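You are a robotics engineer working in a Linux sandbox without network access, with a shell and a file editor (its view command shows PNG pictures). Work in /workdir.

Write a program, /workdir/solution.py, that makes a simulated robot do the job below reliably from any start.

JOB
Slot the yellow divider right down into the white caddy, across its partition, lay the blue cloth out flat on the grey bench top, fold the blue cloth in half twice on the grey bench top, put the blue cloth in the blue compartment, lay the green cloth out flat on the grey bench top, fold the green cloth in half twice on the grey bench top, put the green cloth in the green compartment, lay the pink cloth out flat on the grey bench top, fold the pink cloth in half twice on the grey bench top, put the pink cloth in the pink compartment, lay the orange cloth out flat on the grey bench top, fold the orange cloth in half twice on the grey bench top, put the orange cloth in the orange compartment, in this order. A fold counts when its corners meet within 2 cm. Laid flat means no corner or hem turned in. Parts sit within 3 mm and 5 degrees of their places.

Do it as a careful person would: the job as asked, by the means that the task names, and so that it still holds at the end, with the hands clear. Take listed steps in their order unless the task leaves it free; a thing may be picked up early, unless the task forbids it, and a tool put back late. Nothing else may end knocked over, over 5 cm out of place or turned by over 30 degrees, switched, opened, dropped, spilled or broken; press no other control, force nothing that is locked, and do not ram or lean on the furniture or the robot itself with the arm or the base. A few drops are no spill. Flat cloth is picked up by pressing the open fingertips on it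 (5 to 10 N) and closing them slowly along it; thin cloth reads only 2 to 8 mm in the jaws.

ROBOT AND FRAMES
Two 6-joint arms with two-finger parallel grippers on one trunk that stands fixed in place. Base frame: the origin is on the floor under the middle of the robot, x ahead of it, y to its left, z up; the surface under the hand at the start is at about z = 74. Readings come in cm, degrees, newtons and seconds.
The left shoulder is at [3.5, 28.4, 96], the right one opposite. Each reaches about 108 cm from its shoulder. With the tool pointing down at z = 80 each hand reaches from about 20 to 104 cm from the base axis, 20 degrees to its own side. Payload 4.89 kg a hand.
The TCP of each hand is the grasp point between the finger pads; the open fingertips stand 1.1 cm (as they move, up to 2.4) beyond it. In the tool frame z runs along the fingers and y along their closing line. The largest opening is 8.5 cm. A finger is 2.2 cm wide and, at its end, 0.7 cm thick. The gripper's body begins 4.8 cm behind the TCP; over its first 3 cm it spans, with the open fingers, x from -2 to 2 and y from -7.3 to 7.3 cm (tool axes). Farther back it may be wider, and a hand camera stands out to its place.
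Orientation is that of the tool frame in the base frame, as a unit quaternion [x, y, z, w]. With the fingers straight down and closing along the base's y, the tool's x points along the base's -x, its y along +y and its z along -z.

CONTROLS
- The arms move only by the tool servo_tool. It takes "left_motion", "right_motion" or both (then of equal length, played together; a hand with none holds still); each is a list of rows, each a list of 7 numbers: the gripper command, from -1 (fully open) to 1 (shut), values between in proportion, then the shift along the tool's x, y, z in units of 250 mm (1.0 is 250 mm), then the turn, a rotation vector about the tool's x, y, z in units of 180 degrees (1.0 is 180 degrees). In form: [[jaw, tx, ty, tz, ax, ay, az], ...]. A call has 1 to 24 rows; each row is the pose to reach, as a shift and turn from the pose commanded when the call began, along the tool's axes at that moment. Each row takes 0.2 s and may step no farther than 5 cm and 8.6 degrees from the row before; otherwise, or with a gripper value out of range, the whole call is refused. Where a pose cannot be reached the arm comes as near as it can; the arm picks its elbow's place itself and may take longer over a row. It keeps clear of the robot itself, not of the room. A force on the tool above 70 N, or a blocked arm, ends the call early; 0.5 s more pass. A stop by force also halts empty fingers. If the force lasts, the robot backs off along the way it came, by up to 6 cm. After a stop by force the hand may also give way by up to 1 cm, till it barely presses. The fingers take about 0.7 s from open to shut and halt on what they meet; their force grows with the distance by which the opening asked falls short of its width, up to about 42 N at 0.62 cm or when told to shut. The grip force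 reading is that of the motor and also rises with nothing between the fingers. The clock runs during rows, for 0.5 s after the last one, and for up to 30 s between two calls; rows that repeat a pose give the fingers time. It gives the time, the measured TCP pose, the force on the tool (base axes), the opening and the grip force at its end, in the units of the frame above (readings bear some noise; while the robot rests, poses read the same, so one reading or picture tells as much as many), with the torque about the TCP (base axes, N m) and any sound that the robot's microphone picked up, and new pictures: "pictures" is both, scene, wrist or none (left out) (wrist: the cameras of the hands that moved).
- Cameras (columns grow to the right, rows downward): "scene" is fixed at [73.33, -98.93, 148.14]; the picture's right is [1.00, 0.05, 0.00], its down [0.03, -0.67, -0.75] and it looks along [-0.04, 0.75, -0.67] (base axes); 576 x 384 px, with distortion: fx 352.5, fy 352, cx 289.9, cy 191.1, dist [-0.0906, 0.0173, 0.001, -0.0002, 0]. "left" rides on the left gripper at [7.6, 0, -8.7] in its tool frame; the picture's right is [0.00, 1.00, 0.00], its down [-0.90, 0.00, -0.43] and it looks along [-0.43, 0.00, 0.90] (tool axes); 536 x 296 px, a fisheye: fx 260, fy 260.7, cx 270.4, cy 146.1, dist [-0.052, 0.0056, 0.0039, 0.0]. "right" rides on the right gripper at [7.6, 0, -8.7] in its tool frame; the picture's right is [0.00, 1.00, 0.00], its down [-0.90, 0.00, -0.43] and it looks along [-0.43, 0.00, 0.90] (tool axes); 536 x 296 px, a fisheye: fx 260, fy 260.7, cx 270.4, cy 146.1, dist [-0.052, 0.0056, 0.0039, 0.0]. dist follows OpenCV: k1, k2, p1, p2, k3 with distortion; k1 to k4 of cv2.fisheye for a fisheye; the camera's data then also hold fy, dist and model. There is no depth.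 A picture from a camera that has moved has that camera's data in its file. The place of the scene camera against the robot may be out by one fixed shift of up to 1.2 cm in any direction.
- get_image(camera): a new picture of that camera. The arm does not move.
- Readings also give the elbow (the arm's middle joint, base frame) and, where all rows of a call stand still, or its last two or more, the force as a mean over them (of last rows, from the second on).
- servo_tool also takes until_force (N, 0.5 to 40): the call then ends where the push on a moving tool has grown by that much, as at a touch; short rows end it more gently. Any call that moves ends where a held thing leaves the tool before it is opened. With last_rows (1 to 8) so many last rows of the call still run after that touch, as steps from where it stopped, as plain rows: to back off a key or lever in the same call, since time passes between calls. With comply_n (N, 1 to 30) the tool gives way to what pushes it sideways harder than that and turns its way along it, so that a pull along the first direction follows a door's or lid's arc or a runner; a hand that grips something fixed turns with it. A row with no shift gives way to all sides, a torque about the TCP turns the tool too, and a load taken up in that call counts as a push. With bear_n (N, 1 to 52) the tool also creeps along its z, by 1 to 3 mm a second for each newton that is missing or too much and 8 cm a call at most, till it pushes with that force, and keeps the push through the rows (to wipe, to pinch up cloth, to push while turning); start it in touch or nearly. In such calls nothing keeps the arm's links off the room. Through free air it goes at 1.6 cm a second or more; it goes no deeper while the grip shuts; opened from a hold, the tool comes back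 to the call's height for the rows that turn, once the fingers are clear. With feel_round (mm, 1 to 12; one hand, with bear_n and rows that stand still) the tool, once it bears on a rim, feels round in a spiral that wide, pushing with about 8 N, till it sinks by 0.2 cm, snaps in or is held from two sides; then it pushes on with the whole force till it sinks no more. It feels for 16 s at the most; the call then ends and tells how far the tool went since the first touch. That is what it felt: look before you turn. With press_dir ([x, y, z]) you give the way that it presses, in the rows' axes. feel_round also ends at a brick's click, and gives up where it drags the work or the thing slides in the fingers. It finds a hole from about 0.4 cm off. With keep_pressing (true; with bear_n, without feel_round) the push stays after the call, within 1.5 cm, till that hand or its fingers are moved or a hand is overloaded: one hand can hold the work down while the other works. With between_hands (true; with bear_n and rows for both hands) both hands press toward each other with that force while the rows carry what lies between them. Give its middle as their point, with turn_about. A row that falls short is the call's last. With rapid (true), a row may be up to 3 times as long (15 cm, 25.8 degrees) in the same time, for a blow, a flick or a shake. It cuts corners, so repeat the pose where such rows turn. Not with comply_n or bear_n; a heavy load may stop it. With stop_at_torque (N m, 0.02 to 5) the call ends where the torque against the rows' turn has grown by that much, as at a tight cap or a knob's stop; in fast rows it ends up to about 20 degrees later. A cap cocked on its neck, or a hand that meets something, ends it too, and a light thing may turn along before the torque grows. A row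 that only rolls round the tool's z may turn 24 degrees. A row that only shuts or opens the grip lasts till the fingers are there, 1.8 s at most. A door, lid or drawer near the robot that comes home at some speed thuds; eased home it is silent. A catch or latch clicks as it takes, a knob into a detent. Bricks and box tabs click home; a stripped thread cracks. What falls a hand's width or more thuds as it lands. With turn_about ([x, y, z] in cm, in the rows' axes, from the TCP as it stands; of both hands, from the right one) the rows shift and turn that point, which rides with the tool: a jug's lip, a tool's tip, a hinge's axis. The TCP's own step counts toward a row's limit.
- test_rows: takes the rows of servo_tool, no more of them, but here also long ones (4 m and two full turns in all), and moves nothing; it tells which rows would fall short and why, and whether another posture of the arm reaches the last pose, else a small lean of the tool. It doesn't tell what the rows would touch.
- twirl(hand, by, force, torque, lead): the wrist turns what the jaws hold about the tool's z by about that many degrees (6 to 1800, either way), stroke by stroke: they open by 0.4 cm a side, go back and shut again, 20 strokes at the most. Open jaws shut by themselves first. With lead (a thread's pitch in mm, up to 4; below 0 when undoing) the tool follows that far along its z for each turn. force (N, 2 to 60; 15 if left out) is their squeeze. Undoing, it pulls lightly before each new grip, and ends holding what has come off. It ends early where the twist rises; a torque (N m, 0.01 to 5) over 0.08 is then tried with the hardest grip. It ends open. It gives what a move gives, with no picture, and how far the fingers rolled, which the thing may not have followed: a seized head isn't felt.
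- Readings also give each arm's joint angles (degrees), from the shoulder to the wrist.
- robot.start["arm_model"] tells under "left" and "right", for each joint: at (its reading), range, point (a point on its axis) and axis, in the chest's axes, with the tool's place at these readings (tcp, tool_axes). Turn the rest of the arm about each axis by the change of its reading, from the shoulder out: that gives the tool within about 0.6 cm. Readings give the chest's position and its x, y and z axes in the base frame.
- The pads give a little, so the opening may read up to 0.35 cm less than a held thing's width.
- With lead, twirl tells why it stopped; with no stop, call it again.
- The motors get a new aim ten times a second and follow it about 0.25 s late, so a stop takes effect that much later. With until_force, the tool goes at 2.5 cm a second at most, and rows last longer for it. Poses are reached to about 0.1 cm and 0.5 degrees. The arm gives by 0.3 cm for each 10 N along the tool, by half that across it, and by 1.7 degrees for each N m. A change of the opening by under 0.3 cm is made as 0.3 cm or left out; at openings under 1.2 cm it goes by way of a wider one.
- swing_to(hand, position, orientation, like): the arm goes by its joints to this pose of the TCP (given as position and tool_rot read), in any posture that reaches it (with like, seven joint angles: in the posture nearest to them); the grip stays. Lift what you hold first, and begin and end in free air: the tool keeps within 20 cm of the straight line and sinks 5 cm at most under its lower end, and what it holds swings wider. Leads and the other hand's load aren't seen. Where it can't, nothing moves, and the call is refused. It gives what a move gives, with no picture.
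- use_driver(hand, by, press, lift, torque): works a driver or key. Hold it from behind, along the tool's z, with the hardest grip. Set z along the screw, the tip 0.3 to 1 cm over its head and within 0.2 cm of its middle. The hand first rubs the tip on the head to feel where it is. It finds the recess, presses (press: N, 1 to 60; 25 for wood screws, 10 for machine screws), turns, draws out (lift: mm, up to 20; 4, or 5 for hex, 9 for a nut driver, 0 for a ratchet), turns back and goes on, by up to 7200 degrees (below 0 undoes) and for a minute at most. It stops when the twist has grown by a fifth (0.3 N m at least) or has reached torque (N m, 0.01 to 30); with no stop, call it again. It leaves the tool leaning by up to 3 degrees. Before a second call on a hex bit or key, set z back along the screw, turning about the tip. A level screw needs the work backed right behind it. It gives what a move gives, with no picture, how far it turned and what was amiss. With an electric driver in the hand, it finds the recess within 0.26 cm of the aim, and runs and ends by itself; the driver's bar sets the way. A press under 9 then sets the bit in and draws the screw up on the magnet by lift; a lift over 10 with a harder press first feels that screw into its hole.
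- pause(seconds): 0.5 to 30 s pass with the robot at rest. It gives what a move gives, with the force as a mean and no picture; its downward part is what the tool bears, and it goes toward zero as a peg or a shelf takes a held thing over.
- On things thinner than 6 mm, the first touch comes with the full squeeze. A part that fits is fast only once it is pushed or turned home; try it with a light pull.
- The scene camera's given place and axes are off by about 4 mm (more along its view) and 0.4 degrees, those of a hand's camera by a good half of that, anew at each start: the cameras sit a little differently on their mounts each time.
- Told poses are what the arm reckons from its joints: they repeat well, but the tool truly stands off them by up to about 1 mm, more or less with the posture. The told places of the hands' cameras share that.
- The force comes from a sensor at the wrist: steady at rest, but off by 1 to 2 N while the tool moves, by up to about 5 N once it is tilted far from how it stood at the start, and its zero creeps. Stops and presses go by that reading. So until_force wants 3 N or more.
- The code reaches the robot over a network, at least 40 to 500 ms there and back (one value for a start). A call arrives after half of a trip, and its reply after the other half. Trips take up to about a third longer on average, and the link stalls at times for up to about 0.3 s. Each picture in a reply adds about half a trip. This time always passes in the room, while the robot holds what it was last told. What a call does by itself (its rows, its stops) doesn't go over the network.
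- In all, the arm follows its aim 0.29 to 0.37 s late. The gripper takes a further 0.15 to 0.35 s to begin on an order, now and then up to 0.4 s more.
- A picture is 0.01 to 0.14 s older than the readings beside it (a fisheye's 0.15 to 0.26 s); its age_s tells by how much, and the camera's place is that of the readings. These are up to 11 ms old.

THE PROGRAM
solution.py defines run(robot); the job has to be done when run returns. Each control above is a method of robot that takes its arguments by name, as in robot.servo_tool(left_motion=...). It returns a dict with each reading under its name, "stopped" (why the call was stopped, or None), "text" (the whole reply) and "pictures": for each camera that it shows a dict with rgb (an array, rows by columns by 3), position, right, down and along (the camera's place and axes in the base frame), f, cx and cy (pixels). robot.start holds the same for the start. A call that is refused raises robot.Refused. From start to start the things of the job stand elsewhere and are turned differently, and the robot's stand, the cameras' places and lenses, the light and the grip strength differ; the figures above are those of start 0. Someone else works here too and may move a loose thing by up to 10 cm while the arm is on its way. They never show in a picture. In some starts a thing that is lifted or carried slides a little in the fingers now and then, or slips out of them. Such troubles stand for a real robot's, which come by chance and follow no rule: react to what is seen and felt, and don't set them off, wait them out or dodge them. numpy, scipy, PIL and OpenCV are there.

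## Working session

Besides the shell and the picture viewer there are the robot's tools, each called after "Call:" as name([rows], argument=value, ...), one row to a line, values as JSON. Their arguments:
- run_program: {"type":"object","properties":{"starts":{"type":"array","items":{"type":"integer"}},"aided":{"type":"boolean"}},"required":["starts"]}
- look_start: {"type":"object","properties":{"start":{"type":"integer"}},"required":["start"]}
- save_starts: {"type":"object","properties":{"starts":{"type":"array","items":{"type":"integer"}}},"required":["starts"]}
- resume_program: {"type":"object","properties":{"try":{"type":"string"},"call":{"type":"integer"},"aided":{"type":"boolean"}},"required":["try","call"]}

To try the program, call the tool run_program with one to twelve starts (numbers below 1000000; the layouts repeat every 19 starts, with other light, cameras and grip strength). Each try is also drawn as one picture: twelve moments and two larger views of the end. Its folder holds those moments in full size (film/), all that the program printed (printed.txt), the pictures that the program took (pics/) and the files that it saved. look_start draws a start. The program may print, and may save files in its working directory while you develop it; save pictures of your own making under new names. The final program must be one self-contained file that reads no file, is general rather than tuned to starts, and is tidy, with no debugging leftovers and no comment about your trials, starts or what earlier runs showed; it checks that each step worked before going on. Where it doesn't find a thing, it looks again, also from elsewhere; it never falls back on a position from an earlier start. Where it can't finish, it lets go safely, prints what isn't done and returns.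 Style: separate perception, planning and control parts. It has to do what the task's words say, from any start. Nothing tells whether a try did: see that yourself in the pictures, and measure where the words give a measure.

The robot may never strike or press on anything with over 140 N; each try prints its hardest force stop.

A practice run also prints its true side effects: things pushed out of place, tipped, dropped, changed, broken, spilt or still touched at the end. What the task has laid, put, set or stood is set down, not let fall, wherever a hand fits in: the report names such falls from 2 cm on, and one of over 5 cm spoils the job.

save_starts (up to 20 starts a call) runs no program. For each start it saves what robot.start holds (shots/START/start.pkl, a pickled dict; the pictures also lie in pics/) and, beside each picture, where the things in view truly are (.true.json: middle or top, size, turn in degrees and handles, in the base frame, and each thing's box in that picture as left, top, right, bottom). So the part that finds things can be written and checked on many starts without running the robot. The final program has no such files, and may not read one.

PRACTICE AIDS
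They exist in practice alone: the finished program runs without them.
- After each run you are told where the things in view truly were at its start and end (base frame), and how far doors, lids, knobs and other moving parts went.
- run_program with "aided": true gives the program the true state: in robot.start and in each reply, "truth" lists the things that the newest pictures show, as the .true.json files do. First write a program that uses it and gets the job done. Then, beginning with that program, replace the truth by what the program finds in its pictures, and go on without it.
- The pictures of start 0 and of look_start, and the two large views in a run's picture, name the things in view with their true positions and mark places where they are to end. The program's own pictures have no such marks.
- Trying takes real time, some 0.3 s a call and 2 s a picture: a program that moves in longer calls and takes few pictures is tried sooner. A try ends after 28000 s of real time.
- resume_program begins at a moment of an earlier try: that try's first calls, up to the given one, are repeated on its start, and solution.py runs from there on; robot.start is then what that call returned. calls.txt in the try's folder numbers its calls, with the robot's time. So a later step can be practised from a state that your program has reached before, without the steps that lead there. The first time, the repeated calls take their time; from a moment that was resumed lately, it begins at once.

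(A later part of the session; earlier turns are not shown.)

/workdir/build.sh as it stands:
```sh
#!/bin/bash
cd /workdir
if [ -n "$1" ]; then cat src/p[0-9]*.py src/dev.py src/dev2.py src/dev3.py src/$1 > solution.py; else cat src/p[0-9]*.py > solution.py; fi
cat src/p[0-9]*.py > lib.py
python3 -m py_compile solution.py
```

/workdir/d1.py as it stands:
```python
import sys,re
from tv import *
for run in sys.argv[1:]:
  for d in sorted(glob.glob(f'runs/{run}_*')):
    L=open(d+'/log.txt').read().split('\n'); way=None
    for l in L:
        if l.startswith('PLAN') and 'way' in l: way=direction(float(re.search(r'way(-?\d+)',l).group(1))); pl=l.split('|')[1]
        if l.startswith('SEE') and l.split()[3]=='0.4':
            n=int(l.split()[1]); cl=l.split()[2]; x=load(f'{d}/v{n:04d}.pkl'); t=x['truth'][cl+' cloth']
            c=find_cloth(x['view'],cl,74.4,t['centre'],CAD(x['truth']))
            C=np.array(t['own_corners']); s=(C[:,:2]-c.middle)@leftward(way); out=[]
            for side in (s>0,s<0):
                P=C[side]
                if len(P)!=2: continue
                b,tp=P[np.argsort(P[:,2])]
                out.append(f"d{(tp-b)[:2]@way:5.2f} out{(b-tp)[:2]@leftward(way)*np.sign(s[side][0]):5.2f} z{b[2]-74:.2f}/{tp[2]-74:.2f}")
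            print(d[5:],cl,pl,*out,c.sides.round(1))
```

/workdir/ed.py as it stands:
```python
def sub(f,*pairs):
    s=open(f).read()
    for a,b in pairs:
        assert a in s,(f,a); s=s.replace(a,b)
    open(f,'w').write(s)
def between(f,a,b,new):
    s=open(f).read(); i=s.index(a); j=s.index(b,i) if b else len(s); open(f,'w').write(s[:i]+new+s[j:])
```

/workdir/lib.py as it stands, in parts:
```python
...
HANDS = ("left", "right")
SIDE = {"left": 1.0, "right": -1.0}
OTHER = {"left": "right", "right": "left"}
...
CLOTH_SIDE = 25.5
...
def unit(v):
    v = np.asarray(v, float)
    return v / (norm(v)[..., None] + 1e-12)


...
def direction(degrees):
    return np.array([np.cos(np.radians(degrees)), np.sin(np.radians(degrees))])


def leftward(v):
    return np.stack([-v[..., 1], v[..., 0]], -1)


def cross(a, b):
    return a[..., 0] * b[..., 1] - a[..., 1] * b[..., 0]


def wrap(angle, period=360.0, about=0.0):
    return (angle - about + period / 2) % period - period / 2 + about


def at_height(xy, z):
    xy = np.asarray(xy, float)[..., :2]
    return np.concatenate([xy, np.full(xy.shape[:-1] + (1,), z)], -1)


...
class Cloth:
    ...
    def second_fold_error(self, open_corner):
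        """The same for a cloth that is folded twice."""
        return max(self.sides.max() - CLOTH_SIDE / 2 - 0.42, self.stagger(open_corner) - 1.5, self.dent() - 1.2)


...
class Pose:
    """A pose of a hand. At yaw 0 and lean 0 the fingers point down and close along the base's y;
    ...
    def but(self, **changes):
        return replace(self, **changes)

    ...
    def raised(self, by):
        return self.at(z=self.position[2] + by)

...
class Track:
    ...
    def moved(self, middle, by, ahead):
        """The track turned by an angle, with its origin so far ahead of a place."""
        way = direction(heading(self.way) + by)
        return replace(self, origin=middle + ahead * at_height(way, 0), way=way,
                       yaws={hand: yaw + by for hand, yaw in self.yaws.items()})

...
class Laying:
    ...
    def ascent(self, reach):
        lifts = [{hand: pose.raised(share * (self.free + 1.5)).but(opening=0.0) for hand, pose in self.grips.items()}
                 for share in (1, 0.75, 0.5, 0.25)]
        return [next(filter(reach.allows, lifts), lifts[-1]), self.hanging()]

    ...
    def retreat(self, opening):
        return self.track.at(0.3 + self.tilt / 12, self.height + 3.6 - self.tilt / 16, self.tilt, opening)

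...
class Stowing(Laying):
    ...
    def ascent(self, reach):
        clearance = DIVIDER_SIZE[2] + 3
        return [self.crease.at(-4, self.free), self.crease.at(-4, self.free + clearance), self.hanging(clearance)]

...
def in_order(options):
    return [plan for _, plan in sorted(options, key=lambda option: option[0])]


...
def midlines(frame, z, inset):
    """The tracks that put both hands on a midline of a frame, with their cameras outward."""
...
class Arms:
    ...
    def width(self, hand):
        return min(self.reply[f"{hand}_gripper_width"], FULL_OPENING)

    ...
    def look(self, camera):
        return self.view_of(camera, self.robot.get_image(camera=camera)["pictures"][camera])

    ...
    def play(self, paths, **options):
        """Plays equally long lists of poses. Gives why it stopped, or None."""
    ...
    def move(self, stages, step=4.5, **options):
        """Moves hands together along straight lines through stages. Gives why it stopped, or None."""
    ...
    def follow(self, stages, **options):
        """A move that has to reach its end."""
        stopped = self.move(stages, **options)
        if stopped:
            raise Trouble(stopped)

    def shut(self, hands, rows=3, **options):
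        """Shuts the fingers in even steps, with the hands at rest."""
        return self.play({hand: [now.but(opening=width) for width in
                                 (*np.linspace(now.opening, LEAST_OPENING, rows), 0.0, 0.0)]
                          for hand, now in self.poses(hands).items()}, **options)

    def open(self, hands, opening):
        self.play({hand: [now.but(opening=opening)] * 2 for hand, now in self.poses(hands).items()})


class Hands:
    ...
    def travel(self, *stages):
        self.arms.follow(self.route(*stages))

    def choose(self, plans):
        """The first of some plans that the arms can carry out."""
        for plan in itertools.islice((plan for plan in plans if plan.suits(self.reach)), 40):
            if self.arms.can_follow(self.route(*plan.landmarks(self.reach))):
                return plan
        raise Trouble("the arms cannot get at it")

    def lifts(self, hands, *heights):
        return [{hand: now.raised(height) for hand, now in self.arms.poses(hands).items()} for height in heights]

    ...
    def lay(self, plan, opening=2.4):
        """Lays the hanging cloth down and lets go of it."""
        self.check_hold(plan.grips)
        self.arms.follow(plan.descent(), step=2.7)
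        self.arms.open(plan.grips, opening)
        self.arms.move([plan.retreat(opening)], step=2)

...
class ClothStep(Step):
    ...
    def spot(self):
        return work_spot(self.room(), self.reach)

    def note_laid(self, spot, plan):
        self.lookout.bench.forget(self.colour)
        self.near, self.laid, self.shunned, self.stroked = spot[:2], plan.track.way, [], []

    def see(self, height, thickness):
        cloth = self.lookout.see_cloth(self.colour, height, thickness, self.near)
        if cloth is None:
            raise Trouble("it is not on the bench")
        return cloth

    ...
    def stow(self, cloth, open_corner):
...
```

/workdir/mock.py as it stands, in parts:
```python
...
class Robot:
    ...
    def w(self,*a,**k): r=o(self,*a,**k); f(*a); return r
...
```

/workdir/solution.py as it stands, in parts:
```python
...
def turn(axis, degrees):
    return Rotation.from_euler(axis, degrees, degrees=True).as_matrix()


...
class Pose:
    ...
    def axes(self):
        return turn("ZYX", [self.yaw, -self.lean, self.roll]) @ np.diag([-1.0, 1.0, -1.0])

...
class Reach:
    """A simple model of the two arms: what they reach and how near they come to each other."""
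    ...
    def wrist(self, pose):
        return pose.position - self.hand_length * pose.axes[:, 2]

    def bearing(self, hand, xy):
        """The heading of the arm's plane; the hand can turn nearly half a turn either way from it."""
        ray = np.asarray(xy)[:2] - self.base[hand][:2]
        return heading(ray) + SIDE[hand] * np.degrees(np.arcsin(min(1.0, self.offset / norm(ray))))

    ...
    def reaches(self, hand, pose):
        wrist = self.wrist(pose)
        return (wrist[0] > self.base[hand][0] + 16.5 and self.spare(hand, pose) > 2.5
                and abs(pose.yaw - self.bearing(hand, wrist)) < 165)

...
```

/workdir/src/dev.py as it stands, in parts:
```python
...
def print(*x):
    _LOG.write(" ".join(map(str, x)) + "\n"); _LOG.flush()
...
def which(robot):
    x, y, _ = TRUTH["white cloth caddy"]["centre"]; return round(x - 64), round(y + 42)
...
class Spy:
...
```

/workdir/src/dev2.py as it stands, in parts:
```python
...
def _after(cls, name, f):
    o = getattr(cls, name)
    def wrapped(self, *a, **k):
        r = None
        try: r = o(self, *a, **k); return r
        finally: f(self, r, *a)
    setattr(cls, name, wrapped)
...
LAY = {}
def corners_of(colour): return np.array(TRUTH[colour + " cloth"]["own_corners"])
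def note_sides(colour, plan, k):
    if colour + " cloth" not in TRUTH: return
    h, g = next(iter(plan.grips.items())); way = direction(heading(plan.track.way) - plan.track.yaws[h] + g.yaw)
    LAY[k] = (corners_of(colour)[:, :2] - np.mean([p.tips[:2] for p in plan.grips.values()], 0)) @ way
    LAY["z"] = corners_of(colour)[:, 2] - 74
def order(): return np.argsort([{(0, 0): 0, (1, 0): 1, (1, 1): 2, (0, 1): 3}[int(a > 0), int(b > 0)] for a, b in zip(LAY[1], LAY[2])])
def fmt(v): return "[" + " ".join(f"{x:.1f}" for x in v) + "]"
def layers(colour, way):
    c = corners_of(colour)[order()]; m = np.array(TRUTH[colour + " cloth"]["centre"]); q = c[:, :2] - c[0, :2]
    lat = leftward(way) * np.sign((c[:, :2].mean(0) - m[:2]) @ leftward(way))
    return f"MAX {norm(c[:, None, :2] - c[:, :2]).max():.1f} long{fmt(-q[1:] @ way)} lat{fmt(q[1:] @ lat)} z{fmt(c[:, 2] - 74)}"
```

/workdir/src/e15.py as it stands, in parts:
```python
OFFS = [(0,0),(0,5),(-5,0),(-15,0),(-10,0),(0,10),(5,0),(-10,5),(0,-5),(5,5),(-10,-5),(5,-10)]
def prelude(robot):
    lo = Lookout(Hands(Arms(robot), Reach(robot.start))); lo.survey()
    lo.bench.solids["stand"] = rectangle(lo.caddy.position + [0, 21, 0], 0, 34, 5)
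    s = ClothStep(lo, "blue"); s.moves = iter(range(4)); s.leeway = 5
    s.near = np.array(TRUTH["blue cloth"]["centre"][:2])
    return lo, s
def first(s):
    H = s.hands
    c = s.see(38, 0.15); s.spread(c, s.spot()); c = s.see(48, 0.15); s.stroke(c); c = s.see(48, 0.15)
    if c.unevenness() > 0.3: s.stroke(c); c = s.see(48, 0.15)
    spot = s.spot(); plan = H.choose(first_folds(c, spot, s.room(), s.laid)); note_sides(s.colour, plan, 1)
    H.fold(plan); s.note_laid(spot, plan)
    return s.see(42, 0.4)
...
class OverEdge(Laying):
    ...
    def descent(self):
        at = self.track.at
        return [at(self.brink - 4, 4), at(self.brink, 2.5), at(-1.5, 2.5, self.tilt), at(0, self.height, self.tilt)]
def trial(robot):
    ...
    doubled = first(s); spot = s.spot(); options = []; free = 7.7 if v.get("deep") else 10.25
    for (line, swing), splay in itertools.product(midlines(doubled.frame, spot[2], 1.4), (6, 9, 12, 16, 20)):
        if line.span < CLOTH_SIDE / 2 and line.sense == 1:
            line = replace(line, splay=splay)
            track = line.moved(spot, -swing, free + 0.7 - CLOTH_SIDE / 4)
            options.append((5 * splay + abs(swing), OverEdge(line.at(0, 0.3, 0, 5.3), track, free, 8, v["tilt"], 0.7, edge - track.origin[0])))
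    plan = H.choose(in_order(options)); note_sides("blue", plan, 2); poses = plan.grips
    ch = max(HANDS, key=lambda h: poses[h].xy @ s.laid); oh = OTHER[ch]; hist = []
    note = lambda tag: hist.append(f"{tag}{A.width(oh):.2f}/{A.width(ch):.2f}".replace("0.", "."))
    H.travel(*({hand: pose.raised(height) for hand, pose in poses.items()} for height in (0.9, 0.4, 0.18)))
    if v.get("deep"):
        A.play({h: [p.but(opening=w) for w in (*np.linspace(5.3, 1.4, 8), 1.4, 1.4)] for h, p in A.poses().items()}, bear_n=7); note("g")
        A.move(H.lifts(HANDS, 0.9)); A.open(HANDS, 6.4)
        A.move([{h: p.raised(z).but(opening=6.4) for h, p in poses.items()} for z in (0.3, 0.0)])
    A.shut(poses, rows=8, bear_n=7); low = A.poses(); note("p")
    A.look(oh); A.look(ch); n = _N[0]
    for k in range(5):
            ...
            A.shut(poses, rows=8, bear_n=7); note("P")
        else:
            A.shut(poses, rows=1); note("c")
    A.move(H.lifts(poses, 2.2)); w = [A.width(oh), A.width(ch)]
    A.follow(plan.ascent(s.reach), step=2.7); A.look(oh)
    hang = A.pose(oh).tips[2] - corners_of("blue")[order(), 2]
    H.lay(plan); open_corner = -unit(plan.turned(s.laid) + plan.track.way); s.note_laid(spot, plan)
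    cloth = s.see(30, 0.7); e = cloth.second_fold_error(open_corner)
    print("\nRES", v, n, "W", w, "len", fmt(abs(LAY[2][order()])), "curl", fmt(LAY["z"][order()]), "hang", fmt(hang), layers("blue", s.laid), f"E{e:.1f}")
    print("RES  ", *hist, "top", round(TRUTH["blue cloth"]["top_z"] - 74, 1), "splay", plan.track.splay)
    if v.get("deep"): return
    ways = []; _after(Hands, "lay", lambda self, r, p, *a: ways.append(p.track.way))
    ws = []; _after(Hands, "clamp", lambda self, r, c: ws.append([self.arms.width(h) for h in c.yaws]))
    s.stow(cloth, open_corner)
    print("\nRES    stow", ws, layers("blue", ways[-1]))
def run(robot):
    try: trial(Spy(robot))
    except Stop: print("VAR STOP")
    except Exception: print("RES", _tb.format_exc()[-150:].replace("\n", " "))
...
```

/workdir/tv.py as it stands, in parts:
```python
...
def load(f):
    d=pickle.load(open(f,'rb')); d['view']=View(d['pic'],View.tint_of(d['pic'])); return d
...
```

View /workdir/v/a.png

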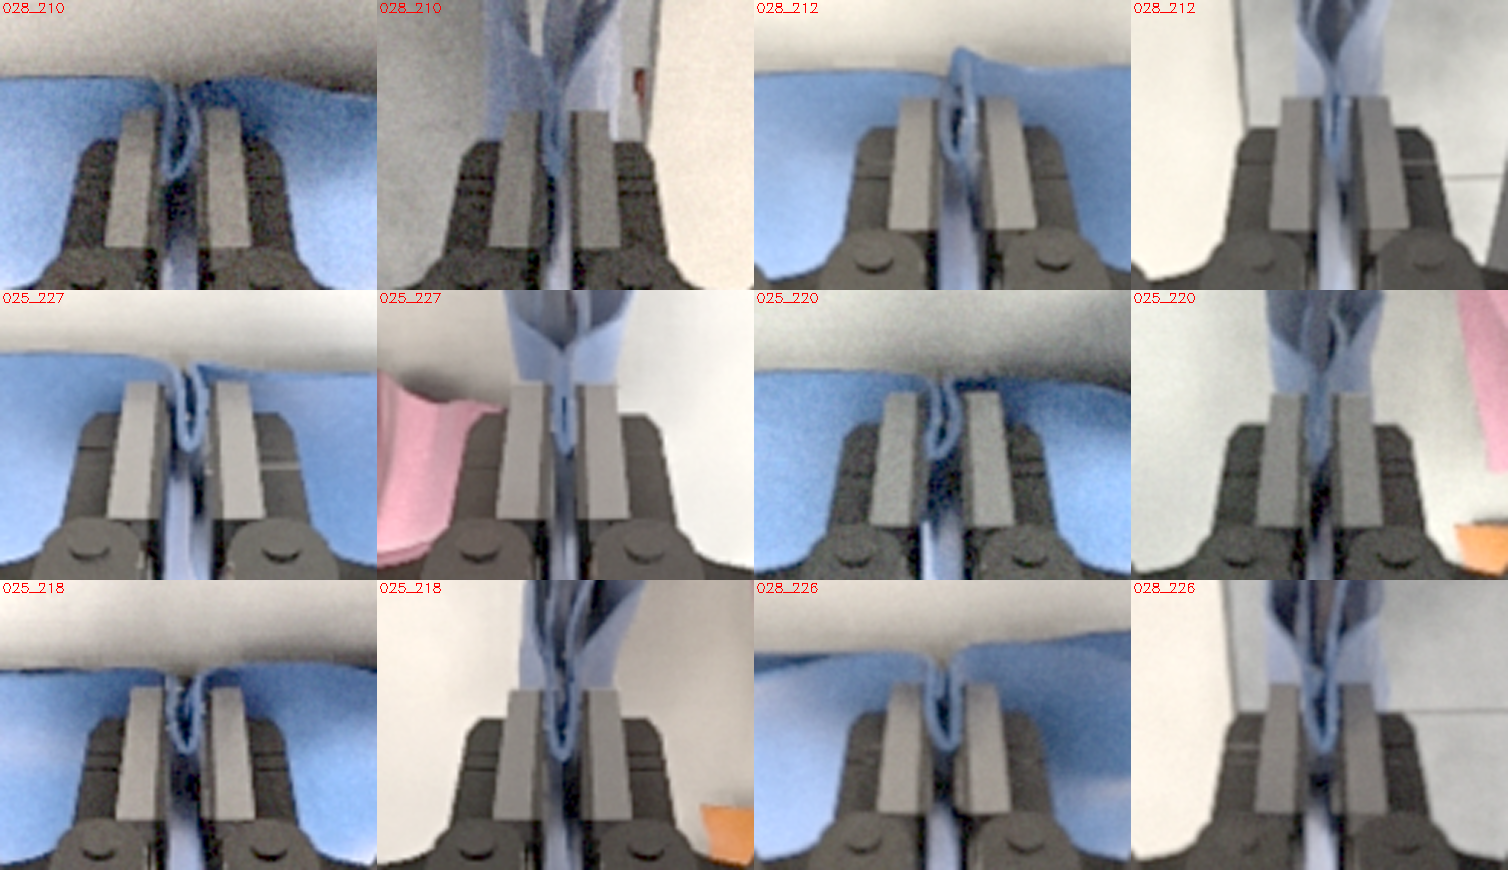

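```bash
cd /workdir && PYTHONPATH=.:$PYTHONPATH python3 d1.py 028 | cut -c1-120; head -14 src/e15.py > src/e17.py && sed -n 15,21p src/e15.py >> src/e17.py && cat >> src/e17.py <<'EOF'
def hanger(point, way, outward, opening, about, twist=35, slope=28, depth=2.2):
    way, outward, up = at_height(way, 0), at_height(outward, 0), np.array([0, 0, 1.0])
    (c, s), (ct, st) = direction(slope), direction(twist)
    z, n = -c * outward - s * up, -s * outward + c * up
    x, o = ct * n + st * way, st * n - ct * way
    yaw, pitch, roll = Rotation.from_matrix(np.stack([-x, np.cross(z, x), -z], 1)).as_euler("ZYX", degrees=True)
    tips = point + depth / c * z - 1.1 * x + max(opening, 0.3) / 2 * o
    pose = Pose(tips, wrap(yaw, about=about), -pitch, opening, roll)
    return pose.but(position=2 * tips - pose.tips)
@dataclass(frozen=True)
class Hung(Track):
    hook: str = None
    twist: float = 35
    def at(self, along, height, tilt=0.0, opening=0.0, out=0.0):
        poses = super().at(along, height, tilt, opening); h = self.hook
        outward = self.sense * SIDE[h] * leftward(self.way)
        xy = self.origin[:2] + (along - 0.25) * self.way + outward * (self.span / 2 + 1.6 + out)
        poses[h] = hanger(at_height(xy, self.origin[2] + max(height + 2.5, 3.2 + min(height, 0.5))), self.way, outward, opening, 0, self.twist + tilt)
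        return poses
def hung(track, hand): return Hung(**{**vars(track), "splay": 0.0}, hook=hand)
def trial(robot):
    lo, s = prelude(robot); H, A = s.hands, s.arms
    v = VARS[OFFS.index(which(robot)) % len(VARS)]; print("VAR", v); edge = 43 + which(robot)[0]
    doubled = first(s); spot = s.spot(); options = []; free = 10.3
    for (line, swing), splay in itertools.product(midlines(doubled.frame, spot[2], 1.6), (6, 9, 12, 16, 20)):
        if line.span < CLOTH_SIDE / 2 and line.sense == 1:
            line = replace(line, splay=splay)
            track = line.moved(spot, -swing, free + 0.7 - CLOTH_SIDE / 4)
            options.append((5 * splay + abs(swing), (line, OverEdge(line.at(0, 0.3, 0, 8.5), track, free, 8, 5, 0.7, edge - track.origin[0]))))
    options = in_order(options)
    plan = H.choose(p for _, p in options); line = next(l for l, p in options if p is plan); note_sides("blue", plan, 2)
    ch = max(HANDS, key=lambda h: plan.grips[h].xy @ s.laid); oh = OTHER[ch]; hist = []
    note = lambda tag: hist.append(f"{tag}{A.width(oh):.2f}/{A.width(ch):.2f}".replace("0.", "."))
    poses = {ch: line.at(0, 0.3, 0, 5.3)[ch], oh: line.at(0, 0.3, 0, 5.3 if v.get("slow") else 8.3)[oh]}
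    H.travel(*({hand: pose.raised(height) for hand, pose in poses.items()} for height in (0.9, 0.4, 0.18)))
    if v.get("slow"):
        A.shut(poses, rows=8, bear_n=7); note("p"); A.look(oh); n = _N[0]
        for up in (1, 2, 3, 3):
            A.move(H.lifts(poses, up), step=0.25); note("l"); A.look(oh)
    else:
        ws = {ch: [*np.linspace(5.3, 1.4, 8), 0, 0, 0, 0, 0], oh: [*np.linspace(8.3, v["g"], 8), *np.linspace(v["g"], 4.2, 4), 4.2]}
        A.play({h: [p.but(opening=w) for w in ws[h]] for h, p in A.poses().items()}, bear_n=7); A.look(oh); n = _N[0]
        line = hung(line, oh); plan = replace(plan, track=hung(plan.track, oh)); still = A.pose(ch).raised(0.25)
        B = lambda height, opening, out=0: {ch: still, oh: line.at(0, height, 0, opening, out)[oh]}
        away = A.pose(oh).raised(6); away2 = away.at(away.xy - 14 * s.laid)
        A.follow([{ch: still, oh: p} for p in (away, away2, away2.but(yaw=away2.yaw + SIDE[oh] * 180))] + [B(2, 2.2, 4), B(0, 2.2, 3.0), B(0, 2.2, 3.0)]); A.look(oh)
        A.follow([B(0, 2.2), B(0.4, 2.2)], step=0.5); A.look(oh); A.look("scene")
        A.follow([B(0.4, 1.4), B(0.4, 0), B(0.4, 0), B(0.4, 0)]); note("p"); A.look(oh)
        plan = replace(plan, grips=line.at(0, 0.4))
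        A.follow([line.at(0, 3)], step=1)
    A.follow(plan.ascent(s.reach), step=2.7); A.look(oh); note("h")
    hang = A.pose(ch).tips[2] - corners_of("blue")[order(), 2]
    if v.get("slow"): H.lay(plan)
    else:
        A.follow(plan.descent(), step=2.7); A.look(oh); at = plan.track.at
        A.move([{oh: at(0, 0.7, 5, 1.4)[oh]}] * 2 + [{oh: at(0, 0.7, 5, 1.4, 4)[oh].raised(0.8)}], step=1)
        A.open([ch], 2.4); A.move([{ch: plan.retreat(2.4)[ch], oh: A.pose(oh).raised(8)}], step=2)
    side_b = -plan.track.sense * SIDE[oh] * leftward(plan.track.way); open_corner = -unit(side_b + plan.track.way); s.note_laid(spot, plan)
    cloth = s.see(30, 0.7); e = cloth.second_fold_error(open_corner)
    print("\nRES", v, n, *hist, "len", fmt(abs(LAY[2][order()])), "hang", fmt(hang), layers("blue", s.laid), f"E{e:.1f}", "top", round(TRUTH["blue cloth"]["top_z"] - 74, 1))
    ways = []; _after(Hands, "lay", lambda self, r, p, *a: ways.append(p.track.way))
    ws = []; _after(Hands, "clamp", lambda self, r, c: ws.append([self.arms.width(h) for h in c.yaws]))
    s.stow(cloth, open_corner)
    print("\nRES    stow", ws, layers("blue", ways[-1]))
def run(robot):
    try: trial(Spy(robot))
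    except Stop: print("VAR STOP")
    except Exception: print("RES", _tb.format_exc()[-130:].replace("\n", " "))
VARS = [dict(g=4.2), dict(g=1.4), dict(g=4.2), dict(g=1.4), dict(slow=1), dict(g=2.8)]
EOF
./build.sh e17.py && for l in 0 3 4; do python3 mock.py $l | tail -3; grep RES /tmp/mock/log.txt; done
```

```text
028_start209 blue  2 way-45  t35  d 0.57 out 0.57 z0.10/2.30 d-0.07 out-0.21 z0.80/1.20 [25.3 12.7 25.1 12.5]
028_start210 blue  2 way-60  t35  d-0.39 out 0.47 z0.10/0.40 d-0.19 out-0.12 z0.90/1.60 [25.  12.5 25.7 12.5]
028_start211 blue  2 way-60  t35  d-0.16 out 0.48 z0.10/0.20 d-0.29 out-0.30 z1.00/1.20 [24.9 12.2 25.2 12.7]
028_start212 blue  2 way75  t35  d-0.19 out 0.46 z0.10/0.30 d-0.44 out 0.09 z0.90/1.00 [25.3 12.5 25.6 12.5]
028_start213 blue  2 way-60  t35  d 0.05 out 0.72 z0.10/0.70 d-0.87 out 0.50 z1.60/1.90 [25.2 12.5 25.6 12.6]
028_start215 blue  2 way-60  t35  d 1.32 out 1.11 z0.10/1.90 d-0.50 out-0.06 z0.50/0.70 [25.3 12.6 25.7 12.6]
028_start216 blue  2 way-60  t20  d 0.28 out 0.51 z0.10/0.40 d-0.27 out-0.07 z0.80/1.10 [25.2 12.4 25.4 12.6]
028_start218 blue  2 way-60  t35  d-0.26 out 0.66 z0.10/0.80 d-0.24 out-0.21 z0.90/1.10 [25.5 12.7 25.6 12.6]
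028_start220 blue  2 way-60  t20  d-0.19 out 0.93 z0.10/0.90 d-0.50 out-0.06 z0.50/0.60 [25.2 12.4 25.2 12.3]
028_start222 blue  2 way-60  t20  d-0.39 out 0.47 z0.10/0.30 d-0.37 out-0.25 z0.80/1.40 [25.4 12.7 25.7 12.7]
028_start226 blue  2 way60  t35  d 0.73 out 0.27 z0.10/1.10 d-0.55 out 0.15 z0.80/1.10 [25.  12.3 25.5 12.3]
028_start227 blue  2 way60  t20  d-0.27 out 0.73 z0.10/0.40 d-0.25 out-0.37 z0.90/1.10 [25.7 12.7 25.7 12.5]
clock 162.3
RES {'g': 4.2} 46 p.40/.40 h.40/.40 len [12.6 12.7 12.6 12.7] hang [13.2 13.2 13.2 13.2] MAX 28.3 long[-6.3 -28.2 -21.9] lat[-11.0 1.6 12.6] z[0.1 0.1 0.1 0.1] E11.7 top 1
RES    stow [[0.4]] MAX 18.0 long[-12.7 -12.7 0.0] lat[-0.0 -12.7 -12.7] z[0.1 0.1 0.1 0.1]
clock 160.3
RES {'g': 1.4} 46 p.40/.40 h.40/.40 len [12.6 12.7 12.6 12.6] hang [13.2 13.2 13.2 13.2] MAX 28.3 long[-6.3 -28.2 -21.9] lat[-11.0 1.6 12.6] z[0.1 0.1 0.1 0.1] E11.7 top 1
RES    stow [[0.4]] MAX 18.0 long[-12.7 -12.7 0.0] lat[-0.0 -12.7 -12.7] z[0.1 0.1 0.1 0.1]
clock 157.4
RES {'slow': 1} 51 p.40/.40 l.40/.40 l.40/.40 l.40/.40 l.40/.40 h.40/.40 len [12.7 12.6 12.6 12.6] hang [13.3 13.3 13.3 13.3] MAX 18.0 long[12.7 12.7 0.0] lat[0.1 12.8 12.7] z[0.1 0.1 0.1 0.1] E-0.7 top 1
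RES    stow [[0.4]] MAX 18.0 long[12.7 12.7 0.0] lat[-0.0 12.7 12.7] z[0.1 0.1 0.1 0.1]
```

```bash
cd /workdir && sed -i 's/outward, opening, 0, self.twist + tilt/outward, opening, 110 * SIDE[h], self.twist + tilt/' src/e17.py && ./build.sh e17.py && cat > t12.py <<'EOF'
import os; os.chdir('/tmp/mock')
from solution import *
import pickle,builtins
R=Reach(pickle.load(open('/workdir/shots/0/start.pkl','rb')))
for h in HANDS:
  for x in (43,58):
    for sw in (0,15,30,45):
        way=direction(SIDE[h]*sw); out=SIDE[h]*leftward(way)
        p=hanger(np.r_[np.array([x,7])+6*out,77.2],way,out,2.2,110*SIDE[h]); w=R.wrist(p); b=R.bearing(h,w)
        e=Rotation.from_matrix(turn('z',-b)@p.axes@np.diag([-1.,1,-1])).as_euler('YXZ',degrees=True)
        builtins.print(h,x,sw,np.round([p.yaw,p.lean,p.roll]),w.round(),round(b),e.round(),R.reaches(h,p))
EOF
PYTHONPATH=/workdir:$PYTHONPATH python3 t12.py;  python3 mock.py 3 | tail -3; grep RES /tmp/mock/log.txt | cut -c1-50
```

```text
left 43 0 [146. -46.  47.] [41. 34. 88.] 9 [ 17. -61. 105.] True
left 43 15 [161. -46.  47.] [34. 33. 88.] 9 [-11. -61. 137.] True
left 43 30 [176. -46.  47.] [28. 30. 88.] 3 [-40. -52. 172.] False
left 43 45 [191. -46.  47.] [23. 25. 88.] -11 [ -57.  -30. -163.] False
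left 58 0 [146. -46.  47.] [56. 34. 88.] 7 [ 12. -61. 111.] True
left 58 15 [161. -46.  47.] [49. 33. 88.] 6 [-17. -61. 144.] True
left 58 30 [176. -46.  47.] [43. 30. 88.] 2 [-41. -51. 173.] False
left 58 45 [191. -46.  47.] [38. 25. 88.] -6 [ -56.  -34. -166.] False
right 43 0 [-146.  -46.  -47.] [ 41. -20.  88.] 13 [ -22.   59. -150.] True
right 43 15 [-161.  -46.  -47.] [ 34. -19.  88.] 17 [ -45.   48. -179.] False
right 43 30 [-176.  -46.  -47.] [ 28. -16.  88.] 27 [-58.  29. 162.] False
right 43 45 [-191.  -46.  -47.] [ 23. -11.  88.] 39 [-62.   5. 148.] False
right 58 0 [-146.  -46.  -47.] [ 56. -20.  88.] 9 [ -17.   61. -144.] True
right 58 15 [-161.  -46.  -47.] [ 49. -19.  88.] 12 [ -41.   52. -172.] False
right 58 30 [-176.  -46.  -47.] [ 43. -16.  88.] 18 [-54.  36. 168.] False
right 58 45 [-191.  -46.  -47.] [ 38. -11.  88.] 27 [-61.  16. 154.] False
clock 160.3
RES {'g': 1.4} 46 p.40/.40 h.40/.40 len [12.6 12.7
RES    stow [[0.4]] MAX 18.0 long[-12.7 -12.7 0.0]
```

```bash
cd /workdir && python3 - <<'EOF'
from ed import *
sub('src/e17.py',
("x, o = ct * n + st * way, st * n - ct * way","x, o = ct * n + st * way, ct * way - st * n"),
("about, twist=35,","about, twist=-35,"),
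("(along - 0.25)","(along + 0.15)"),
("def hung(track, hand): return Hung(**{**vars(track), \"splay\": 0.0}, hook=hand)","def hung(track, hand, twist): return Hung(**vars(track), hook=hand, twist=twist)"),
("line = hung(line, oh); plan = replace(plan, track=hung(plan.track, oh))","line = hung(line, oh, -35); plan = replace(plan, track=hung(plan.track, oh, 0))"),
("self.twist + tilt","self.twist + 5 * tilt"),
)
EOF
./build.sh e17.py; PYTHONPATH=/workdir:$PYTHONPATH python3 t12.py;  python3 mock.py 3 | tail -3; grep RES /tmp/mock/log.txt | cut -c1-50
```

```text
left 43 0 [ 34. -46. -47.] [45. 34. 88.] 9 [ 16. -61.  37.] True
left 43 15 [ 49. -46. -47.] [37. 34. 88.] 10 [-10. -62.  66.] True
left 43 30 [ 64. -46. -47.] [31. 31. 88.] 7 [-37. -54.  97.] True
left 43 45 [ 79. -46. -47.] [25. 27. 88.] -4 [-55. -36. 122.] True
left 58 0 [ 34. -46. -47.] [60. 34. 88.] 6 [ 12. -61.  42.] True
left 58 15 [ 49. -46. -47.] [52. 34. 88.] 7 [-16. -61.  73.] True
left 58 30 [ 64. -46. -47.] [46. 31. 88.] 4 [-39. -53. 101.] True
left 58 45 [ 79. -46. -47.] [40. 27. 88.] -2 [-54. -37. 121.] True
right 43 0 [-34. -46.  47.] [ 45. -20.  88.] 12 [-21.  60. -79.] True
right 43 15 [-49. -46.  47.] [ 37. -20.  88.] 15 [ -43.   50. -106.] True
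right 43 30 [-64. -46.  47.] [ 31. -17.  88.] 22 [ -56.   33. -125.] True
right 43 45 [-79. -46.  47.] [ 25. -13.  88.] 34 [ -62.   10. -140.] True
right 58 0 [-34. -46.  47.] [ 60. -20.  88.] 9 [-16.  61. -73.] True
right 58 15 [-49. -46.  47.] [ 52. -20.  88.] 10 [ -39.   53. -100.] True
right 58 30 [-64. -46.  47.] [ 46. -17.  88.] 15 [ -53.   39. -120.] True
right 58 45 [-79. -46.  47.] [ 40. -13.  88.] 23 [ -60.   20. -134.] True
clock 160.7
RES {'g': 1.4} 46 p.40/.40 h.40/.40 len [12.6 12.7
RES    stow [[0.4]] MAX 18.0 long[-12.7 -12.7 0.0]
```

```bash
cd /workdir && python3 - <<'EOF'
from ed import *
sub('src/e17.py',("SIDE[oh] * 180","SIDE[oh] * 110"),("[{oh: at(0, 0.7, 5, 1.4)[oh]}] * 2 + [{oh: at(0, 0.7, 5, 1.4, 4)[oh].raised(0.8)}]","[{oh: at(0, 0.7, 5, 1.4)[oh].raised(0.4)}] * 3 + [{oh: at(0, 0.7, 5, 1.4, 4)[oh].raised(1.0)}]"))
EOF
./build.sh e17.py; python3 mock.py 1 | tail -3; grep RES /tmp/mock/log.txt | cut -c1-50
```

```text
clock 160.9
RES {'g': 1.4} 46 p.40/.40 h.40/.40 len [12.6 12.6
RES    stow [[0.4]] MAX 18.0 long[12.7 12.7 0.0] l
```

Call:
run_program(starts=[209,210,211,212,213,215], aided=true)

```text
start 209: the program ran to its end; ended at 117 s after 47 calls; force stops 0; side effects: cloth blue is still touched; picture: runs/029_start209/film.png
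truly, at the start (base frame, cm): yellow divider middle [64.0, -21.0, 77.2], turned -90.0 degrees; blue cloth middle [54.8, 20.2, 75.8], its own corners [[59.8, 21.9, 74.1], [52.1, 24.3, 74.1], [45.1, 11.2, 74.3], [65.0, 14.9, 74.1]], 36% lying open; grey bench top top [70.0, -12.7, 74.0], turned -90.0 degrees; blue compartment top [55.6, -33.6, 74.4], turned -90.0 degrees; green cloth middle [74.4, 30.7, 75.7], its own corners [[78.0, 31.1, 74.1], [74.8, 24.8, 74.1], [80.7, 28.3, 77.3], [77.4, 41.4, 74.1]], 24% lying open; green compartment top [55.6, -50.4, 74.4], turned -90.0 degrees; pink cloth middle [86.8, 13.5, 75.4], its own corners [[82.6, 21.9, 74.1], [83.2, 12.2, 74.1], [92.4, 2.2, 74.1], [97.4, 11.3, 74.5]], 29% lying open; pink compartment top [72.4, -33.6, 74.4], turned -90.0 degrees; orange cloth middle [86.2, -12.5, 75.5], its own corners [[84.2, -3.5, 74.1], [90.4, -11.4, 74.1], [91.0, -22.7, 74.5], [74.4, -9.6, 74.1]], 38% lying open; orange compartment top [72.4, -50.4, 74.4], turned -90.0 degrees; white cloth caddy middle [64.0, -42.0, 76.0], turned -90.0 degrees; divider stand middle [64.0, -21.0, 75.1], turned -90.0 degrees
truly, at the end (base frame, cm): yellow divider middle [64.0, -21.0, 77.2], turned -90.0 degrees; blue cloth middle [62.3, 11.6, 74.5], its own corners [[65.8, 23.4, 74.1], [51.3, 7.9, 75.0], [51.3, 8.0, 75.1], [65.6, 23.1, 74.5]], 42% lying open; grey bench top top [70.0, -12.7, 74.0], turned -90.0 degrees; blue compartment top [55.6, -33.6, 74.4], turned -90.0 degrees; green cloth middle [74.4, 30.7, 75.7], its own corners [[78.0, 31.1, 74.1], [74.8, 24.8, 74.1], [80.7, 28.3, 77.3], [77.4, 41.4, 74.1]], 24% lying open; green compartment top [55.6, -50.4, 74.4], turned -90.0 degrees; pink cloth middle [86.8, 13.5, 75.4],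 its own corners [[82.6, 21.9, 74.1], [83.2, 12.2, 74.1], [92.4, 2.2, 74.1], [97.4, 11.3, 74.5]], 29% lying open; pink compartment top [72.4, -33.6, 74.4], turned -90.0 degrees; orange cloth middle [86.2, -12.5, 75.5], its own corners [[84.2, -3.5, 74.1], [90.4, -11.4, 74.1], [91.0, -22.7, 74.5], [74.4, -9.6, 74.1]], 38% lying open; orange compartment top [72.4, -50.4, 74.4], turned -90.0 degrees; divider stand middle [64.0, -21.0, 75.1], turned -90.0 degrees

start 210: the program ran to its end; ended at 178 s after 77 calls; force stops 0; side effects: none; picture: runs/029_start210/film.png
truly, at the start (base frame, cm): yellow divider middle [64.0, -16.0, 77.2], turned -90.0 degrees; blue cloth middle [54.8, 25.2, 75.8], its own corners [[59.8, 26.9, 74.1], [52.1, 29.3, 74.1], [45.1, 16.2, 74.3], [65.0, 19.9, 74.1]], 36% lying open; grey bench top top [70.0, -7.7, 74.0], turned -90.0 degrees; blue compartment top [55.6, -28.6, 74.4], turned -90.0 degrees; green cloth middle [74.2, 36.4, 75.7], its own corners [[77.2, 35.9, 74.1], [71.4, 27.7, 76.2], [79.7, 33.1, 78.0], [76.8, 47.6, 74.1]], 25% lying open; green compartment top [55.6, -45.4, 74.4], turned -90.0 degrees; pink cloth middle [90.0, 17.8, 75.4], its own corners [[85.2, 23.8, 74.1], [84.4, 16.0, 74.1], [97.6, 8.1, 74.1], [98.3, 11.3, 74.2]], 26% lying open; pink compartment top [72.4, -28.6, 74.4], turned -90.0 degrees; orange cloth middle [86.2, -7.5, 75.5], its own corners [[84.2, 1.5, 74.1], [90.4, -6.4, 74.1], [91.0, -17.7, 74.5], [74.4, -4.6, 74.1]], 38% lying open; orange compartment top [72.4, -45.4, 74.4], turned -90.0 degrees; divider stand middle [64.0, -16.0, 75.1], turned -90.0 degrees; white cloth caddy middle [64.0, -37.0, 76.0], turned -90.0 degrees
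truly, at the end (base frame, cm): yellow divider middle [64.0, -16.0, 77.2], turned -90.0 degrees; blue cloth middle [55.3, -28.1, 74.8], its own corners [[48.7, -22.3, 74.9], [48.8, -23.1, 75.8], [49.5, -22.3, 76.0], [48.8, -22.4, 74.6]], 26% lying open; grey bench top top [70.0, -7.7, 74.0], turned -90.0 degrees; blue compartment top [55.6, -28.6, 74.4], turned -90.0 degrees; green cloth middle [74.2, 36.4, 75.7], its own corners [[77.2, 35.9, 74.1], [71.4, 27.7, 76.2], [79.7, 33.1, 78.0], [76.8, 47.6, 74.1]], 25% lying open; green compartment top [55.6, -45.4, 74.4], turned -90.0 degrees; pink cloth middle [90.0, 17.8, 75.4], its own corners [[85.2, 23.8, 74.1], [84.4, 16.0, 74.1], [97.6, 8.1, 74.1], [98.3, 11.3, 74.2]], 26% lying open; pink compartment top [72.4, -28.6, 74.4], turned -90.0 degrees; orange cloth middle [86.2, -7.5, 75.5], its own corners [[84.2, 1.5, 74.1], [90.4, -6.4, 74.1], [91.0, -17.7, 74.5], [74.4, -4.6, 74.1]], 38% lying open; orange compartment top [72.4, -45.4, 74.4], turned -90.0 degrees; divider stand middle [64.0, -16.0, 75.1], turned -90.0 degrees; white cloth caddy middle [64.0, -37.0, 76.0], turned -90.0 degrees

start 211: the program ran to its end; ended at 130 s after 52 calls; force stops 0; side effects: cloth blue is still touched; picture: runs/029_start211/film.png
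truly, at the start (base frame, cm): yellow divider middle [59.0, -21.0, 77.2], turned -90.0 degrees; blue cloth middle [49.8, 20.2, 75.8], its own corners [[54.8, 21.9, 74.1], [47.1, 24.3, 74.1], [40.1, 11.2, 74.3], [60.0, 14.9, 74.1]], 36% lying open; grey bench top top [65.0, -12.7, 74.0], turned -90.0 degrees; blue compartment top [50.6, -33.6, 74.4], turned -90.0 degrees; green cloth middle [69.5, 30.8, 75.8], its own corners [[71.9, 30.5, 74.1], [69.9, 24.2, 74.3], [74.8, 31.1, 78.0], [73.6, 40.7, 74.1]], 22% lying open; green compartment top [50.6, -50.4, 74.4], turned -90.0 degrees; pink cloth middle [82.7, 11.2, 75.4], its own corners [[78.9, 18.0, 74.1], [79.5, 10.2, 74.1], [89.2, -0.3, 74.1], [80.2, 9.1, 75.0]], 22% lying open; pink compartment top [67.4, -33.6, 74.4], turned -90.0 degrees; orange cloth middle [81.2, -12.5, 75.5], its own corners [[79.2, -3.5, 74.1], [85.4, -11.4, 74.1], [86.0, -22.7, 74.5], [69.4, -9.6, 74.1]], 38% lying open; orange compartment top [67.4, -50.4, 74.4], turned -90.0 degrees; divider stand middle [59.0, -21.0, 75.1], turned -90.0 degrees; white cloth caddy middle [59.0, -42.0, 76.0], turned -90.0 degrees
truly, at the end (base frame, cm): yellow divider middle [59.0, -21.0, 77.2], turned -90.0 degrees; blue cloth middle [58.2, 7.0, 74.5], its own corners [[64.6, 17.6, 74.1], [46.7, 6.6, 74.8], [46.2, 6.4, 75.0], [63.9, 15.4, 76.0]], 42% lying open; grey bench top top [65.0, -12.7, 74.0], turned -90.0 degrees; blue compartment top [50.6, -33.6, 74.4], turned -90.0 degrees; green cloth middle [69.5, 30.8, 75.8], its own corners [[71.9, 30.5, 74.1], [69.9, 24.2, 74.3], [74.8, 31.1, 78.0], [73.6, 40.7, 74.1]], 22% lying open; green compartment top [50.6, -50.4, 74.4], turned -90.0 degrees; pink cloth middle [82.7, 11.2, 75.4], its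 own corners [[78.9, 18.0, 74.1], [79.5, 10.2, 74.1], [89.2, -0.3, 74.1], [80.2, 9.1, 75.0]], 22% lying open; pink compartment top [67.4, -33.6, 74.4], turned -90.0 degrees; orange cloth middle [81.2, -12.5, 75.5], its own corners [[79.2, -3.5, 74.1], [85.4, -11.4, 74.1], [86.0, -22.7, 74.5], [69.4, -9.6, 74.1]], 38% lying open; orange compartment top [67.4, -50.4, 74.4], turned -90.0 degrees; divider stand middle [59.0, -21.0, 75.1], turned -90.0 degrees; white cloth caddy middle [59.0, -42.0, 76.0], turned -90.0 degrees

start 212: the program ran to its end; ended at 138 s after 48 calls; force stops 0; side effects: cloth blue is still touched; picture: runs/029_start212/film.png
truly, at the start (base frame, cm): yellow divider middle [49.0, -21.0, 77.2], turned -90.0 degrees; blue cloth middle [39.7, 20.2, 75.8], its own corners [[44.8, 21.9, 74.1], [37.1, 24.3, 74.1], [30.1, 11.2, 74.3], [50.0, 14.9, 74.1]], 36% lying open; grey bench top top [55.0, -12.7, 74.0], turned -90.0 degrees; blue compartment top [40.6, -33.6, 74.4], turned -90.0 degrees; green cloth middle [60.5, 28.4, 75.6], its own corners [[64.4, 20.8, 74.1], [68.2, 32.6, 75.7], [51.0, 37.6, 74.1], [49.9, 19.9, 76.7]], 46% lying open; green compartment top [40.6, -50.4, 74.4], turned -90.0 degrees; pink cloth middle [67.0, 11.4, 75.5], its own corners [[63.3, 19.5, 74.1], [63.6, 12.1, 74.1], [72.3, -0.1, 74.1], [75.3, 4.7, 74.8]], 24% lying open; pink compartment top [57.4, -33.6, 74.4], turned -90.0 degrees; orange cloth middle [71.2, -12.5, 75.5], its own corners [[69.2, -3.4, 74.1], [75.4, -11.4, 74.1], [76.0, -22.7, 74.5], [59.4, -9.6, 74.1]], 38% lying open; orange compartment top [57.4, -50.4, 74.4], turned -90.0 degrees; white cloth caddy middle [49.0, -42.0, 76.0], turned -90.0 degrees; divider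 stand middle [49.0, -21.0, 75.1], turned -90.0 degrees
truly, at the end (base frame, cm): yellow divider middle [49.0, -21.0, 77.2], turned -90.0 degrees; blue cloth middle [45.8, 3.8, 74.6], its own corners [[34.1, 0.5, 74.3], [54.0, -4.2, 74.8], [54.1, -4.7, 74.9], [34.9, 0.4, 74.9]], 41% lying open; grey bench top top [55.0, -12.7, 74.0], turned -90.0 degrees; green cloth middle [60.5, 28.4, 75.6], its own corners [[64.4, 20.8, 74.1], [68.2, 32.6, 75.7], [51.0, 37.6, 74.1], [49.9, 19.7, 76.7]], 47% lying open; green compartment top [40.6, -50.3, 74.4], turned -90.0 degrees; pink cloth middle [67.0, 11.3, 75.3], its own corners [[63.3, 19.5, 74.1], [63.6, 12.1, 74.1], [72.2, -0.1, 74.1], [74.8, 3.8, 74.8]], 24% lying open; pink compartment top [57.4, -33.5, 74.4], turned -90.0 degrees; orange cloth middle [71.2, -12.5, 75.5], its own corners [[69.2, -3.3, 74.1], [75.4, -11.4, 74.1], [76.0, -22.7, 74.5], [59.4, -9.6, 74.1]], 38% lying open; orange compartment top [57.4, -50.3, 74.4], turned -90.0 degrees; divider stand middle [49.0, -21.0, 75.1], turned -90.0 degrees; white cloth caddy middle [49.0, -41.9, 76.0], turned -90.0 degrees

start 213: the program ran to its end; ended at 166 s after 81 calls; force stops 0; side effects: none; picture: runs/029_start213/film.png
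truly, at the start (base frame, cm): yellow divider middle [54.0, -21.0, 77.2], turned -90.0 degrees; blue cloth middle [44.7, 20.2, 75.8], its own corners [[49.8, 21.9, 74.1], [42.1, 24.3, 74.1], [35.1, 11.2, 74.3], [55.0, 14.9, 74.1]], 36% lying open; grey bench top top [60.0, -12.7, 74.0], turned -90.0 degrees; blue compartment top [45.6, -33.6, 74.4], turned -90.0 degrees; green cloth middle [64.0, 30.7, 75.8], its own corners [[67.1, 31.2, 74.1], [64.9, 24.2, 74.1], [69.5, 27.5, 77.5], [69.0, 39.3, 74.1]], 23% lying open; green compartment top [45.6, -50.4, 74.4], turned -90.0 degrees; pink cloth middle [78.2, 12.8, 75.4], its own corners [[73.9, 19.5, 74.1], [71.7, 11.4, 74.1], [84.6, 2.1, 74.1], [87.1, 7.4, 74.5]], 29% lying open; pink compartment top [62.4, -33.6, 74.4], turned -90.0 degrees; orange cloth middle [76.2, -12.5, 75.5], its own corners [[74.2, -3.4, 74.1], [80.4, -11.4, 74.1], [81.0, -22.7, 74.5], [64.4, -9.6, 74.1]], 38% lying open; orange compartment top [62.4, -50.4, 74.4], turned -90.0 degrees; white cloth caddy middle [54.0, -42.0, 76.0], turned -90.0 degrees; divider stand middle [54.0, -21.0, 75.1], turned -90.0 degrees
truly, at the end (base frame, cm): yellow divider middle [54.0, -21.0, 77.2], turned -90.0 degrees; blue cloth middle [45.6, -32.4, 74.9], its own corners [[38.4, -26.8, 74.5], [40.8, -25.5, 75.4], [40.5, -25.6, 75.5], [41.0, -25.6, 74.5]], 27% lying open; grey bench top top [60.0, -12.7, 74.0], turned -90.0 degrees; blue compartment top [45.6, -33.6, 74.4], turned -90.0 degrees; green cloth middle [64.0, 30.7, 75.8], its own corners [[67.1, 31.2, 74.1], [64.9, 24.2, 74.1], [69.5, 27.5, 77.5], [69.0, 39.3, 74.1]], 23% lying open; green compartment top [45.6, -50.4, 74.4], turned -90.0 degrees; pink cloth middle [78.3, 12.8, 75.3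], its own corners [[73.9, 19.5, 74.1], [71.7, 11.5, 74.1], [84.6, 2.1, 74.1], [87.1, 7.4, 74.5]], 29% lying open; pink compartment top [62.4, -33.6, 74.4], turned -90.0 degrees; orange cloth middle [76.2, -12.5, 75.5], its own corners [[74.2, -3.4, 74.1], [80.4, -11.4, 74.1], [81.0, -22.7, 74.5], [64.4, -9.6, 74.1]], 38% lying open; orange compartment top [62.4, -50.4, 74.4], turned -90.0 degrees; divider stand middle [54.0, -21.0, 75.1], turned -90.0 degrees; white cloth caddy middle [54.0, -42.0, 76.0], turned -90.0 degrees

start 215: the program ran to its end; ended at 200 s after 83 calls; force stops 0; side effects: none; picture: runs/029_start215/film.png
truly, at the start (base frame, cm): yellow divider middle [64.0, -11.0, 77.2], turned -90.0 degrees; blue cloth middle [54.8, 30.2, 75.8], its own corners [[59.8, 31.9, 74.1], [52.1, 34.3, 74.1], [45.1, 21.2, 74.3], [65.0, 24.9, 74.1]], 36% lying open; grey bench top top [70.0, -2.7, 74.0], turned -90.0 degrees; blue compartment top [55.6, -23.6, 74.4], turned -90.0 degrees; green cloth middle [74.6, 41.8, 75.8], its own corners [[77.4, 41.0, 74.1], [74.8, 34.7, 75.9], [80.1, 39.5, 77.0], [76.5, 53.4, 74.1]], 23% lying open; green compartment top [55.6, -40.4, 74.4], turned -90.0 degrees; pink cloth middle [87.3, 23.2, 75.5], its own corners [[83.5, 29.7, 74.1], [82.3, 21.4, 74.1], [92.1, 11.0, 74.1], [97.1, 23.5, 74.5]], 30% lying open; pink compartment top [72.4, -23.6, 74.4], turned -90.0 degrees; orange cloth middle [86.2, -2.5, 75.5], its own corners [[84.2, 6.5, 74.1], [90.4, -1.4, 74.1], [91.0, -12.7, 74.5], [74.4, 0.4, 74.1]], 38% lying open; orange compartment top [72.4, -40.4, 74.4], turned -90.0 degrees; divider stand middle [64.0, -11.0, 75.1], turned -90.0 degrees; white cloth caddy middle [64.0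, -32.0, 76.0], turned -90.0 degrees
truly, at the end (base frame, cm): yellow divider middle [64.0, -11.0, 77.2], turned -90.0 degrees; blue cloth middle [55.7, -23.6, 74.9], its own corners [[49.1, -18.1, 74.8], [47.7, -20.6, 75.4], [49.4, -17.9, 75.2], [49.2, -18.4, 74.6]], 27% lying open; grey bench top top [70.0, -2.7, 74.0], turned -90.0 degrees; blue compartment top [55.6, -23.6, 74.4], turned -90.0 degrees; green cloth middle [74.6, 41.8, 75.8], its own corners [[77.4, 41.0, 74.1], [74.8, 34.7, 75.9], [80.1, 39.5, 77.0], [76.5, 53.4, 74.1]], 23% lying open; green compartment top [55.6, -40.4, 74.4], turned -90.0 degrees; pink cloth middle [87.3, 23.2, 75.5], its own corners [[83.5, 29.7, 74.1], [82.3, 21.4, 74.1], [92.1, 11.0, 74.1], [97.1, 23.5, 74.5]], 30% lying open; pink compartment top [72.4, -23.6, 74.4], turned -90.0 degrees; orange cloth middle [86.2, -2.5, 75.5], its own corners [[84.2, 6.5, 74.1], [90.4, -1.4, 74.1], [91.0, -12.7, 74.5], [74.4, 0.4, 74.1]], 38% lying open; orange compartment top [72.4, -40.4, 74.4], turned -90.0 degrees; white cloth caddy middle [64.0, -32.0, 76.0], turned -90.0 degrees; divider stand middle [64.0, -11.0, 75.1], turned -90.0 degrees
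```

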